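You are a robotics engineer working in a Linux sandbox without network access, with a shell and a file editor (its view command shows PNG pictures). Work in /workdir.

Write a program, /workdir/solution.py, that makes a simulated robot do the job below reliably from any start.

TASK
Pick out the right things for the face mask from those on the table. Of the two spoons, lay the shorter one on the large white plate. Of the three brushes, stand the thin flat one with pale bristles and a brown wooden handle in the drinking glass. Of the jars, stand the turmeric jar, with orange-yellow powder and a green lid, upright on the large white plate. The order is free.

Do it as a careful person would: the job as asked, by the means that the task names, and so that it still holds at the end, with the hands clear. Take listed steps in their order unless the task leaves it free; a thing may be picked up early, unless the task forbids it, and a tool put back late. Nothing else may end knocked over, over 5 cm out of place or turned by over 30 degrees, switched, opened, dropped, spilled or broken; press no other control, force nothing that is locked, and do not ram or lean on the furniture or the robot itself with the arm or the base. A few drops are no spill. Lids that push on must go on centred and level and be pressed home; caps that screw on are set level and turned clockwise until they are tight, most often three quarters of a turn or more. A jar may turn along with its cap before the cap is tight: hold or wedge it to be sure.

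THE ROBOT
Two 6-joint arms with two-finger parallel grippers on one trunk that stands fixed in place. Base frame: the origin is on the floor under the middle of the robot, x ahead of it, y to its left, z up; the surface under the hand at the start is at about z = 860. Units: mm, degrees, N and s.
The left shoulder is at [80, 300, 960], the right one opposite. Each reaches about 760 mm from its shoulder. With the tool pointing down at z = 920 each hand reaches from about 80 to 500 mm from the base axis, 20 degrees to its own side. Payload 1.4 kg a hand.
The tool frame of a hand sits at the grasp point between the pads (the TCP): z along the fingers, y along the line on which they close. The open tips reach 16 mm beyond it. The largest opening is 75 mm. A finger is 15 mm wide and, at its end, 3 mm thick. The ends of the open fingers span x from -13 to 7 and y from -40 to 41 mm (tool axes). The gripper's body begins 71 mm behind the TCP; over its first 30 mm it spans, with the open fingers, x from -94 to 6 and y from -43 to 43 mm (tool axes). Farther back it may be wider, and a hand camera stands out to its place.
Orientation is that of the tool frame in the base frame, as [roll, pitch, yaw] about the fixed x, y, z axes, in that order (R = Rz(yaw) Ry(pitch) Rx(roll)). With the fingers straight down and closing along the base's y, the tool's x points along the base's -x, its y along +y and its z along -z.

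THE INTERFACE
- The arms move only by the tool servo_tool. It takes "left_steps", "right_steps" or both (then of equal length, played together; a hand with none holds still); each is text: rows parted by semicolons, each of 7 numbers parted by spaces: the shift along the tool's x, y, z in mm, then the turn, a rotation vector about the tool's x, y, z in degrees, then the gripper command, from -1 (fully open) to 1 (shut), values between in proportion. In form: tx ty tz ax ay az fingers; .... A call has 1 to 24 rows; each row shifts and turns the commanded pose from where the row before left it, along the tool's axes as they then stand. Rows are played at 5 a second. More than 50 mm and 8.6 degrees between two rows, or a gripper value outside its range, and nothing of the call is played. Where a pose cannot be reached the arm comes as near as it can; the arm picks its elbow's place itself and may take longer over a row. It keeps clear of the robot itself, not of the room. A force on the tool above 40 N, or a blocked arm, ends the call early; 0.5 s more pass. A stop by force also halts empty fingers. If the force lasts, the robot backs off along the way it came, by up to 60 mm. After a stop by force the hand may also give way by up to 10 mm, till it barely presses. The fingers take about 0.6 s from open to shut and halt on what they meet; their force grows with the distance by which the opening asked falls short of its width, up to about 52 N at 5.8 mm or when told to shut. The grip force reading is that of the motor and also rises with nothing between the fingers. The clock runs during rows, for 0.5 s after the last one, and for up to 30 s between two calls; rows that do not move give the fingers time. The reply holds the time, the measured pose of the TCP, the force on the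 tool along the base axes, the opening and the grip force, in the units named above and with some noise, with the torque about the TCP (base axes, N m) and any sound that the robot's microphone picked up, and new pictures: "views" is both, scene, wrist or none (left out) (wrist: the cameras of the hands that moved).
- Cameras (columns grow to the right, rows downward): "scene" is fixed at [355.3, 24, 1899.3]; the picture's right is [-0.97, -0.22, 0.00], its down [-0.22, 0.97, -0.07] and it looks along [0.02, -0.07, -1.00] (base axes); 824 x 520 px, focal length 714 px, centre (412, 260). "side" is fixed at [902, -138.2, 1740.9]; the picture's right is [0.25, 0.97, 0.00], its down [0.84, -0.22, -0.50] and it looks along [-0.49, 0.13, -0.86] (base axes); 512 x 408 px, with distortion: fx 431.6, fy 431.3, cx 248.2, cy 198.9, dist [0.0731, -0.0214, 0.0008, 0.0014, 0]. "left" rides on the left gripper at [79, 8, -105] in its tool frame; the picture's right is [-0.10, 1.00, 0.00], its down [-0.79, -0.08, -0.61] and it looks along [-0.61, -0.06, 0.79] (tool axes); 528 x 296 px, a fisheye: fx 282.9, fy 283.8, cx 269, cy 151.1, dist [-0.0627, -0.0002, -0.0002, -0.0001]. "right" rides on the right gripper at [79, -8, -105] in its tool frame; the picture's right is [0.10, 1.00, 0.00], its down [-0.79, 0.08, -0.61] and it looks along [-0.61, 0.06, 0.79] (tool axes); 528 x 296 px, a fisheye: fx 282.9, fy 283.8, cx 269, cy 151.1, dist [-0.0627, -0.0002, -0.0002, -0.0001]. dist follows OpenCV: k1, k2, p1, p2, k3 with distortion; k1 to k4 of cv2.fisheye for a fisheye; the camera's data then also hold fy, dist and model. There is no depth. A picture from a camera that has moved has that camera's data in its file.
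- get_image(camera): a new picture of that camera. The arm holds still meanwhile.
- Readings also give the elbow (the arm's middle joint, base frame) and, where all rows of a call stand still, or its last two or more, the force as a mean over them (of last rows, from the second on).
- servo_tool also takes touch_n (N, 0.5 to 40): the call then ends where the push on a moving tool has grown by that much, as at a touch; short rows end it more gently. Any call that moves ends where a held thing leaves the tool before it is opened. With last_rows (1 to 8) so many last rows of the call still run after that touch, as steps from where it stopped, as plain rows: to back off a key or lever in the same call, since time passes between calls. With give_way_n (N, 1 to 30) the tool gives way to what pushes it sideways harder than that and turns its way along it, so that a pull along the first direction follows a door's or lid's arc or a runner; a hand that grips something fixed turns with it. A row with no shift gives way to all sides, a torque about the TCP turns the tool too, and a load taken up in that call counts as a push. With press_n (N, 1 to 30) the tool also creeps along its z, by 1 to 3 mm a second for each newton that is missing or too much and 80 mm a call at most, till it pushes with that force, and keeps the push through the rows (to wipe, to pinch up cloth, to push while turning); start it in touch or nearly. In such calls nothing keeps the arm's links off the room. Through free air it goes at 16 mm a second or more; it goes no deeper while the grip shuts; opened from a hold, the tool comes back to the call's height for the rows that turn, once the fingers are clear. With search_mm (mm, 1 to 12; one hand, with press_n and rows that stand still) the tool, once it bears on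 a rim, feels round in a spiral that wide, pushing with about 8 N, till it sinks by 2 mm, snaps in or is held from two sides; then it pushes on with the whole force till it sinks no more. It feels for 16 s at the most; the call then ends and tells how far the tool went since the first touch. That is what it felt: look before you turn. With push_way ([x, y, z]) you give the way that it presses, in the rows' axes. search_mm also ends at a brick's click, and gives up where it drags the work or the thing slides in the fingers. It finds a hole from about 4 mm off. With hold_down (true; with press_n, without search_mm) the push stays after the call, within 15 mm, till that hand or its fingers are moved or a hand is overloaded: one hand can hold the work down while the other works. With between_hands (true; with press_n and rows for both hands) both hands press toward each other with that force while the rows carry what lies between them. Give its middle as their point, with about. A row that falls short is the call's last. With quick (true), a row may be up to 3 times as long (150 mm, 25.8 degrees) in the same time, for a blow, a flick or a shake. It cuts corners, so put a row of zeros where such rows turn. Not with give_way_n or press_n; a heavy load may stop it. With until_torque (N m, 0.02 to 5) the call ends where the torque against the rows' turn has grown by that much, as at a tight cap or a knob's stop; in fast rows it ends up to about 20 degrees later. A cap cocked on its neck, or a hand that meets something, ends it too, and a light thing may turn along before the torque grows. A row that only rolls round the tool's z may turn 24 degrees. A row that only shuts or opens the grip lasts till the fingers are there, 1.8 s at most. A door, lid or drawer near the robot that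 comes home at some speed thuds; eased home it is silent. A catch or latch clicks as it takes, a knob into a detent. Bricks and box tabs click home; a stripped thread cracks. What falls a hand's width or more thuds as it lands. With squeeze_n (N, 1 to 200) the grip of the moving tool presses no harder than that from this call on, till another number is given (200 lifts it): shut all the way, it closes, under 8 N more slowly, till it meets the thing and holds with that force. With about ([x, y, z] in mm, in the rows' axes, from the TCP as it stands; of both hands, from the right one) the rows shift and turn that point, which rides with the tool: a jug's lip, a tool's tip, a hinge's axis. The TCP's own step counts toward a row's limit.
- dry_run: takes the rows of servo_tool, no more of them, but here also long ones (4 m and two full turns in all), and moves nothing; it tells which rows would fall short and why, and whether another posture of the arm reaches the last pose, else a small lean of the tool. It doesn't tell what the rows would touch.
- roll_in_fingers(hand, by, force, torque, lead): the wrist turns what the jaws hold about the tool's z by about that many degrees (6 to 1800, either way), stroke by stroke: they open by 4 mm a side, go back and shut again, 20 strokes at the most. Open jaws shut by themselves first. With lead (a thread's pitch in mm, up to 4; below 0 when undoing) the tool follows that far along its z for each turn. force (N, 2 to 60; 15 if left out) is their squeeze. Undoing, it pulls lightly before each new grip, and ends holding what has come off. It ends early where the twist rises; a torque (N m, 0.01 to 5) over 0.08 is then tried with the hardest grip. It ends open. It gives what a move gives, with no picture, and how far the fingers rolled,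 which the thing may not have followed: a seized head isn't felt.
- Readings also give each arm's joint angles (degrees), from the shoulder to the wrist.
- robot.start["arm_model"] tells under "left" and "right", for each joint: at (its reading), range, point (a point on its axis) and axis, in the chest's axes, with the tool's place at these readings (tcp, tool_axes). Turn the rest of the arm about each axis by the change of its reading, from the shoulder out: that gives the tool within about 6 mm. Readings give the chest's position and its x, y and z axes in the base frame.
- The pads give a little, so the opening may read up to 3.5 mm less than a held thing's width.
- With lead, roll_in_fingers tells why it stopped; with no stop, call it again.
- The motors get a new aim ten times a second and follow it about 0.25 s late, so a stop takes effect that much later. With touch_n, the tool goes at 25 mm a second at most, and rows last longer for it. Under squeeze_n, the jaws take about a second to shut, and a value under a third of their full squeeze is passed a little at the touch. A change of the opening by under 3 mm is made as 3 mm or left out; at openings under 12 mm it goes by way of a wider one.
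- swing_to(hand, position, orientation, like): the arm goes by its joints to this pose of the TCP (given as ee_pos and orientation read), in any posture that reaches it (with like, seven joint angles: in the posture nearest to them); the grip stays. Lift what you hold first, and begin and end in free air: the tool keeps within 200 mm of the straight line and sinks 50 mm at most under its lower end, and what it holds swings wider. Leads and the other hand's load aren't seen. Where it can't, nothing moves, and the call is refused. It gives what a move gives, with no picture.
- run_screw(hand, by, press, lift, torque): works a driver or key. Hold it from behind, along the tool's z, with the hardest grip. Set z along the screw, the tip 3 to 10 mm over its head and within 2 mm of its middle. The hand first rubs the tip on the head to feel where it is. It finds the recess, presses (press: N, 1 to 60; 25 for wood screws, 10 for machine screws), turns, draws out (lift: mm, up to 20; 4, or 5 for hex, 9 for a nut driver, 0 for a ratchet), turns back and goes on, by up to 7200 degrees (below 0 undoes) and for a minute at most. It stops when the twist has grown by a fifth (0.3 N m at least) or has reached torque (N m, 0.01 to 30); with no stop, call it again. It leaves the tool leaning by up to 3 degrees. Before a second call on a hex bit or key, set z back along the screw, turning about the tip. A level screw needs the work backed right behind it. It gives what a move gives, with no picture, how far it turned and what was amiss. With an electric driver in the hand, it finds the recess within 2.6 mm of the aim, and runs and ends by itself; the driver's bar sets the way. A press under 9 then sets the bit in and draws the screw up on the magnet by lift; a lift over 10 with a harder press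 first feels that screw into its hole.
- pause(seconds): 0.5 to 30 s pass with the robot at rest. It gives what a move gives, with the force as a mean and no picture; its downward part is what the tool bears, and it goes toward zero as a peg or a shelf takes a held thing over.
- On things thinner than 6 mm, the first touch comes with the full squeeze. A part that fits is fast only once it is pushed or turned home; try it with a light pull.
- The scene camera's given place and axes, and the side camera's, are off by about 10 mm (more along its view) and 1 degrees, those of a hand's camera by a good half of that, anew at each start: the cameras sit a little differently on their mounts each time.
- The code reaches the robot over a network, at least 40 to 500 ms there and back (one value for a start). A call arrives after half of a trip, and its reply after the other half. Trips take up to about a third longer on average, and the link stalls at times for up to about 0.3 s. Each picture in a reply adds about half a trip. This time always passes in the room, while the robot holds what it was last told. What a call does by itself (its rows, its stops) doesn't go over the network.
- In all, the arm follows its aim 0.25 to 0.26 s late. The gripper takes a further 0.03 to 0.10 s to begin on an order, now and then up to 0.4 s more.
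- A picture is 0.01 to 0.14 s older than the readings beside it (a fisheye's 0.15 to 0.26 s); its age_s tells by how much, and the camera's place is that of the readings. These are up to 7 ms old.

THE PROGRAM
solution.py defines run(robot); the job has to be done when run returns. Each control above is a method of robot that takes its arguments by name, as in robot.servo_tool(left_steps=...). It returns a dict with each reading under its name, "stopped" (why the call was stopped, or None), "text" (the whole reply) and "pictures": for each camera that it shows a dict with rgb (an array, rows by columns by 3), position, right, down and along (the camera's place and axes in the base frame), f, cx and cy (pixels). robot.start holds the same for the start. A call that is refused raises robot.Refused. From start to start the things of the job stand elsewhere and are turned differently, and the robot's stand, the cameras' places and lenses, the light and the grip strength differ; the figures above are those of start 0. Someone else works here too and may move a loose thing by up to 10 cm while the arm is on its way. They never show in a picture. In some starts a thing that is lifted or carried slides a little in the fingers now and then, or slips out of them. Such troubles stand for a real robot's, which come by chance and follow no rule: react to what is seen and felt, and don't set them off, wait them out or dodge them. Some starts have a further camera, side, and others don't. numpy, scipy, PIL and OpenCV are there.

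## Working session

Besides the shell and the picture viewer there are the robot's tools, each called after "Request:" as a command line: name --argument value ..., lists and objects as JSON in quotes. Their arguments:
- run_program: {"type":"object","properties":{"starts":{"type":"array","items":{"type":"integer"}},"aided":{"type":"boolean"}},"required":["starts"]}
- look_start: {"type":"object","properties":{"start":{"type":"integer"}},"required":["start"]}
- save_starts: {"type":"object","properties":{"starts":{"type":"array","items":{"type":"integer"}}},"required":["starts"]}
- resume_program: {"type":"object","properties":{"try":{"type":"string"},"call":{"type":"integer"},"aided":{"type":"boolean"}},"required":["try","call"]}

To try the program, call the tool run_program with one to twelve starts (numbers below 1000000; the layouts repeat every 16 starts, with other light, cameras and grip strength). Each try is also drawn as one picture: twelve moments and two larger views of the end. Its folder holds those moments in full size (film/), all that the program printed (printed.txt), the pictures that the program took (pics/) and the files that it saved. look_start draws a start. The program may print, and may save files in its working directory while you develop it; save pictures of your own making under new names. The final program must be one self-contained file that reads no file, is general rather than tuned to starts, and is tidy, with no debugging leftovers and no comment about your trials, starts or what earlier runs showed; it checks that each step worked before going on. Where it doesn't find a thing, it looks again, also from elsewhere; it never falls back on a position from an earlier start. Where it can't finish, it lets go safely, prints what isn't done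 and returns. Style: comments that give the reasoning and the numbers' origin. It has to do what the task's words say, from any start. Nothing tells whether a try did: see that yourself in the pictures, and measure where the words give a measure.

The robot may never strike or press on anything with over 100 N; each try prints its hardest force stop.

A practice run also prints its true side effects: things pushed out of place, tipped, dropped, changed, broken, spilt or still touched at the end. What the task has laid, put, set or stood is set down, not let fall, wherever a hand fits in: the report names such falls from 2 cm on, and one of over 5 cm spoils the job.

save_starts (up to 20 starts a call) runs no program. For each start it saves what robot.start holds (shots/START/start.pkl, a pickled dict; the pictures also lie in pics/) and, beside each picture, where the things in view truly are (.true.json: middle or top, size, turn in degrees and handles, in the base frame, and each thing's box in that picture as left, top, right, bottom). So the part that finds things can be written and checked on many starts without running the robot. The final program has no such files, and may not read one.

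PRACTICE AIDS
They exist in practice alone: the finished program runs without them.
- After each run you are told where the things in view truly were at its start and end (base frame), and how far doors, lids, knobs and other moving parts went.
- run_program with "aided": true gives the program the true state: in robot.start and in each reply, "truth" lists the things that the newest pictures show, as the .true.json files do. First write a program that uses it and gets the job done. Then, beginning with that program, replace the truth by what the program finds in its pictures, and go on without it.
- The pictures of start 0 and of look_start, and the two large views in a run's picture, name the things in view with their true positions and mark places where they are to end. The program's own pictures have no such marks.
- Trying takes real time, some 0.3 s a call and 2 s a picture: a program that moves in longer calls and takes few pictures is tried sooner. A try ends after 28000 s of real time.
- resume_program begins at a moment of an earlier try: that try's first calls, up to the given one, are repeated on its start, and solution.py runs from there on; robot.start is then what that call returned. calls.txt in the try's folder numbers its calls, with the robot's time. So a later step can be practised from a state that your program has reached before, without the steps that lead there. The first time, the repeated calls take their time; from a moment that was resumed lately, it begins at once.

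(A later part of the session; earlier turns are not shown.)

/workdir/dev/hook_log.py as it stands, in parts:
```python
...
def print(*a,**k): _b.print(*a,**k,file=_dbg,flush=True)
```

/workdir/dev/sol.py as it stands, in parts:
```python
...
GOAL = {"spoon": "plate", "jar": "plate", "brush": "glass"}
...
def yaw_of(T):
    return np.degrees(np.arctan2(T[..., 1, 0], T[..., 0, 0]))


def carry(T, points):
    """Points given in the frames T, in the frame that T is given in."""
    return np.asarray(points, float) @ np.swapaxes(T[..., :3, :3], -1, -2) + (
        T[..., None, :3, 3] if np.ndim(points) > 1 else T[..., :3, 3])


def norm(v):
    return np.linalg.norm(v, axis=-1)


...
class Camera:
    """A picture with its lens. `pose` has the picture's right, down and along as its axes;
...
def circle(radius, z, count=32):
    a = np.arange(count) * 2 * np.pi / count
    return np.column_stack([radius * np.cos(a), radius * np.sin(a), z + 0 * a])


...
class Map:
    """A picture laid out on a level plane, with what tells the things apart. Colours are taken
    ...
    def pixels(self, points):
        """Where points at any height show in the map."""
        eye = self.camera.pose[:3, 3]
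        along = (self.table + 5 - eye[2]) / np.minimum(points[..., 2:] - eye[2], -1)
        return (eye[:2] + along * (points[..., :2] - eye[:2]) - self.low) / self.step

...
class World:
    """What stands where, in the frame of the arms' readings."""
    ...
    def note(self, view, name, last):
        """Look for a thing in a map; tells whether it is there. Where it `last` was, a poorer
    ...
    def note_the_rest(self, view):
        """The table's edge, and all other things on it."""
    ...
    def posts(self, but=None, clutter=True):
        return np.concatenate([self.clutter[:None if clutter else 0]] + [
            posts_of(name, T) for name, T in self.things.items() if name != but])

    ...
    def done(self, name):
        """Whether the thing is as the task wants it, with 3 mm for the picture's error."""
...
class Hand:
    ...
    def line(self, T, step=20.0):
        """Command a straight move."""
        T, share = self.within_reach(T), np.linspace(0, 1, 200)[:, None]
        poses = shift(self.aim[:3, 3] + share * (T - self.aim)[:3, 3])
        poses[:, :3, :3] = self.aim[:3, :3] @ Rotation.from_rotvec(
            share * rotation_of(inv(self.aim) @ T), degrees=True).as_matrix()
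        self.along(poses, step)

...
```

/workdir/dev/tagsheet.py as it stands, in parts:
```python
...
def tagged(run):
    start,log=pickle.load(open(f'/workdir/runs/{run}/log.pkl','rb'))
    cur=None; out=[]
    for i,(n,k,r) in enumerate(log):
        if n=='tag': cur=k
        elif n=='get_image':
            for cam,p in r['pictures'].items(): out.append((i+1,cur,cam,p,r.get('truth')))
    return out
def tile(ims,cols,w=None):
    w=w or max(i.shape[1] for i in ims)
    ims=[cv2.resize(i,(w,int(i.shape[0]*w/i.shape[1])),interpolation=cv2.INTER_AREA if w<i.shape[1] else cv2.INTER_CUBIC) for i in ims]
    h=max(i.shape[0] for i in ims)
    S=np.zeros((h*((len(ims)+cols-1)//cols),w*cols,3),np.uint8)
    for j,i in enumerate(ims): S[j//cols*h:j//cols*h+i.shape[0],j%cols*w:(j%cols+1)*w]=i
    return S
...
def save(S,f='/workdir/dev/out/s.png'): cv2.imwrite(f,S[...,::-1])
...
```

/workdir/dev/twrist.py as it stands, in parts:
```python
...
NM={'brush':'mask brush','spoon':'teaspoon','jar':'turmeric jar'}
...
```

View /workdir/dev/out/s.png

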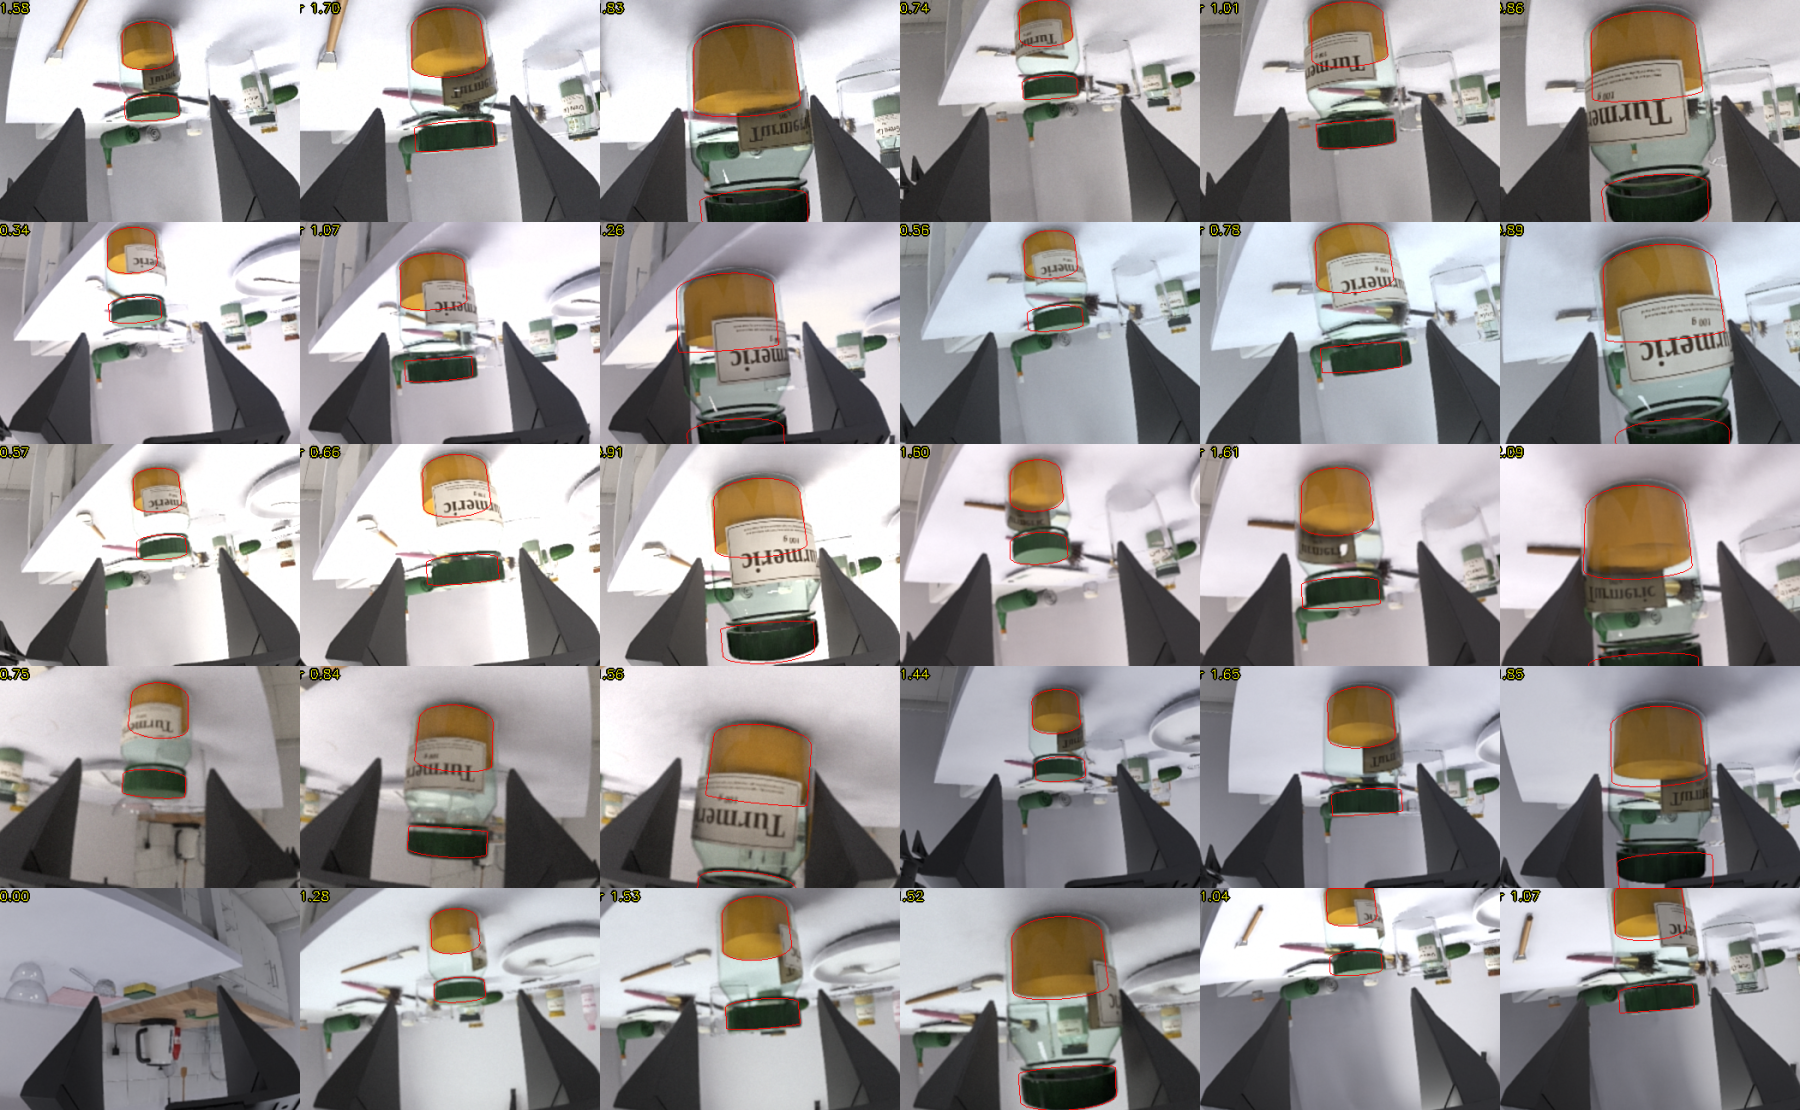

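```bash
cd /workdir/dev; cat > tworld.py <<'E'
from twrist import *
import sol
NM.update(glass='tumbler',plate='plate')
def drawworld(M,w):
    im=M.rgb.clip(0,255).astype(np.uint8).copy()
    for col,P in (((255,0,0),w.posts(clutter=False)),((0,0,255),w.clutter)):
        for x,y,ring,half,top in P:
            p=M.pixels(np.array([x,y,865.])); cv2.circle(im,(int(p[0]),int(p[1])),int((ring+half)/M.step),col if top<910 or col[0] else (0,200,0),1)
    a,b=M.pixels(carry(w.edge,[[0,-600,0],[0,600,0]])).astype(int); cv2.line(im,tuple(a),tuple(b),(255,128,0),1)
    return np.ascontiguousarray(np.rot90(im))
if __name__=='__main__':
  ims=[]; Q=[]
  sol.print=lambda *a: Q.append(a[2])
  for run in sorted(glob.glob('/workdir/runs/'+sys.argv[1])):
    run=run.split('/')[-1]; k=0; w=World(); S=[x for x in tagged(run) if x[1]['tag']=='survey' and x[2]=='scene'][1:]
    for j,(i,t,cam,p,tr) in enumerate(S):
        t0=time.time(); M=Map(Camera(p),(200,-620),(900,620),1.5); last=w.things; w=World(); line=f'{run[-6:]} {i:3d}'
        for n in('plate','glass','jar','spoon','brush'):
            ok=w.note(M,n,last.get(n)); th=[x for x in tr if x['name']==NM[n]]
            line+=f' |{n[0]} '+','.join(f'{q:.2f}'[-3:] if 0<q<1 else f'{q:.1f}' for q in Q[-1])
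            if not ok or not th: line+=' MISS' if th else ' n/a'; continue
            T=w.things[n]; e=carry(T,[0,0,0 if n!='jar' else 46])[:2]-th[0]['centre'][:2]
            if n=='plate': e0=e; continue
            dy=(yaw_of(T)-th[0]['yaw']+180)%360-180
            line+=f' {norm(e-e0):.0f}'+('*' if norm(e-e0)>22 or (n in('spoon','brush') and abs(dy)>15) else '')+('D' if n in GOAL and w.done(n) else '')
        w.note_the_rest(M); print(line,f'{time.time()-t0:.1f}s',len(w.clutter),flush=True)
        if j==len(S)-1 or (j==0 and len(ims)<3): ims.append(drawworld(M,w))
  save(tile(ims[:12],3,640))
E
python3 tworld.py '00[67]*'
```

```text
start0   9 |p .95 |g .95 2 |j .77 2 |s .99 4 |b .96,-0.4 1 1.1s 62
start0  61 |p .96 |g .96 2 |j .77 3 |s .85,-0.8 8D |b .97,1.2,-0.4 1 1.1s 62
start0 109 |p 1.0 |g .98 2 |j .82 5D |s .85,1.1 8D |b .97,1.2,-0.4 2 1.1s 59
start0 158 |p 1.0 |g .90 2 |j .82 5D |s .85,1.1 8D |b .04,1.0 3D 1.1s 59
start1   9 |p .97 |g 1.0 8 |j .76 10 |s .89 7 |b .96,-0.4 8 0.8s 27
start1  61 |p .97 |g 1.0 8 |j .76 10 |s .95,-0.8 5D |b .96,1.2,-0.4 8 0.8s 25
start1 110 |p .97 |g 1.0 8 |j .71 7D |s .93,1.1 4D |b .96,1.2,-0.4 8 0.9s 29
start1 161 |p .97 |g 1.0 8 |j .71 7D |s .93,1.1 4D |b .98,-0.4 10 0.8s 26
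start1 209 |p .97 |g .96 8 |j .71 8D |s .93,1.1 5D |b .12,1.1 11D 0.8s 27
start2   9 |p .95 |g .96 3 |j .84 1 |s .95 6 |b .92,-0.4 4 0.9s 63
start2  57 |p .95 |g .96 3 |j .84 2 |s 1.0,-0.8 8D |b .91,1.1,-0.4 4 1.0s 61
start2 108 |p .99 |g .96 3 |j .88 5D |s .95,1.1 7D |b .91,1.1,-0.4 4 1.0s 59
start2 161 |p .99 |g .96 4 |j .88 4D |s .95,1.1 7D |b .93,-0.4 4 1.0s 58
start2 216 |p .99 |g .93 2 |j .88 5D |s .95,1.1 7D |b .35,1.0 4D 1.0s 58
start3   9 |p 1.0 |g 1.0 4 |j .78 5 |s .99 4 |b .87,-0.4 3 0.8s 43
start3  64 |p 1.0 |g 1.0 5 |j .77 6 |s .85,-0.8 3D |b .87,1.1,-0.4 4 0.8s 40
start3 117 |p 1.0 |g 1.0 5 |j .79 2D |s .87,1.1 3D |b .91,1.1,-0.4 4 0.9s 38
start3 166 |p 1.0 |g 1.0 5 |j .79 2D |s .88,1.1 3D |b .96,-0.4 3 0.8s 40
start3 203 |p 1.0 |g 1.0 4 |j .79 2D |s .87,1.1 3D |b .90,-0.4 4 0.8s 39
start4   9 |p .99 |g .98 2 |j .87 5 |s .97 0 |b .84,-0.4 2 0.6s 28
start4  66 |p .99 |g .99 3 |j .87 5 |s .99,-0.8 3D |b .84,1.2,-0.4 3 0.7s 29
start4 114 |p 1.0 |g .98 3 |j .99 5D |s .97,1.2 6D |b .84,1.2,-0.4 3 0.6s 34
start4 166 |p 1.0 |g .96 2 |j .99 5D |s .98,1.2 6D |b .21,1.1 3D 0.6s 32
start5   9 |p .98 |g 1.0 7 |j .71 13 |s 1.0 7 |b .90,-0.4 12 0.9s 36
start5  56 |p .99 |g 1.0 7 |j .71 14 |s .97,-0.8 5D |b .90,1.1,-0.4 13 1.0s 38
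start5 100 |p 1.0 |g 1.0 6 |j .81 6D |s .95,1.1 5D |b .91,1.1,-0.4 12 1.0s 37
start5 151 |p 1.0 |g .96 8 |j .81 6D |s .95,1.1 5D |b -0.0,.99 11D 0.9s 36
start6   9 |p .99 |g 1.0 1 |j .80 2 |s .95 3 |b .87,-0.4 3 1.3s 74
start6  59 |p .99 |g 1.0 1 |j .80 2 |s .93,-0.8 4D |b .87,1.1,-0.4 3 1.4s 73
start6 115 |p 1.0 |g 1.0 2 |j .78 5D |s .66,.86 7D |b .88,1.1,-0.4 2 1.4s 72
start6 175 |p 1.0 |g 1.0 2 |j .78 6D |s .66,.86 7D |b .93,-0.4 0 1.3s 69
start7   9 |p .75 |g 1.0 3 |j .70 3 |s .95 3 |b .87,-0.4 2 1.0s 52
start7  59 |p .75 |g 1.0 2 |j .70 3 |s .74,-0.8 2D |b .87,1.1,-0.4 1 1.1s 53
start7  91 |p .75 |g 1.0 2 |j -1.0 MISS |s .74,1.2 2D |b .88,1.1,-0.4 1 1.0s 51
start7 105 |p .75 |g 1.0 2 |j -1.0 MISS |s .74,1.2 2D |b .88,1.1,-0.4 1 1.0s 53
start8   9 |p .97 |g 1.0 1 |j .87 4 |s 1.0 1 |b .97,-0.4 2 0.8s 35
start8  63 |p .96 |g 1.0 1 |j .87 4 |s .95,-0.8 5D |b .97,1.2,-0.4 3 0.8s 36
start8 113 |p 1.0 |g 1.0 1 |j .86 7D |s .93,1.1 6D |b .97,1.2,-0.4 2 0.8s 29
start8 161 |p 1.0 |g .95 2 |j .86 7D |s .93,1.1 6D |b -0.1,.89 6D 0.8s 32
start9   9 |p .91 |g .98 7 |j .62 6 |s .96 7 |b .92,-0.4 9 1.0s 48
start9  45 |p .92 |g .99 7 |j .62 6 |s .91,1.1 7 |b .92,1.1,-0.4 9 1.1s 54
start9 105 |p .93 |g .98 7 |j .62 6 |s .95,-0.8 3D |b .92,1.1,-0.4 9 1.1s 58
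start9 157 |p .98 |g .99 7 |j .66 5D |s .92,1.1 2D |b .92,1.1,-0.4 9 1.1s 46
start9 192 |p .97 |g .99 7 |j .67 5D |s .92,1.1 2D |b .81,1.0,-0.4 9 1.0s 51
start9 235 |p .98 |g .94 7 |j .66 5D |s .92,1.1 2D |b -0.3,.85 6D 1.0s 51
```

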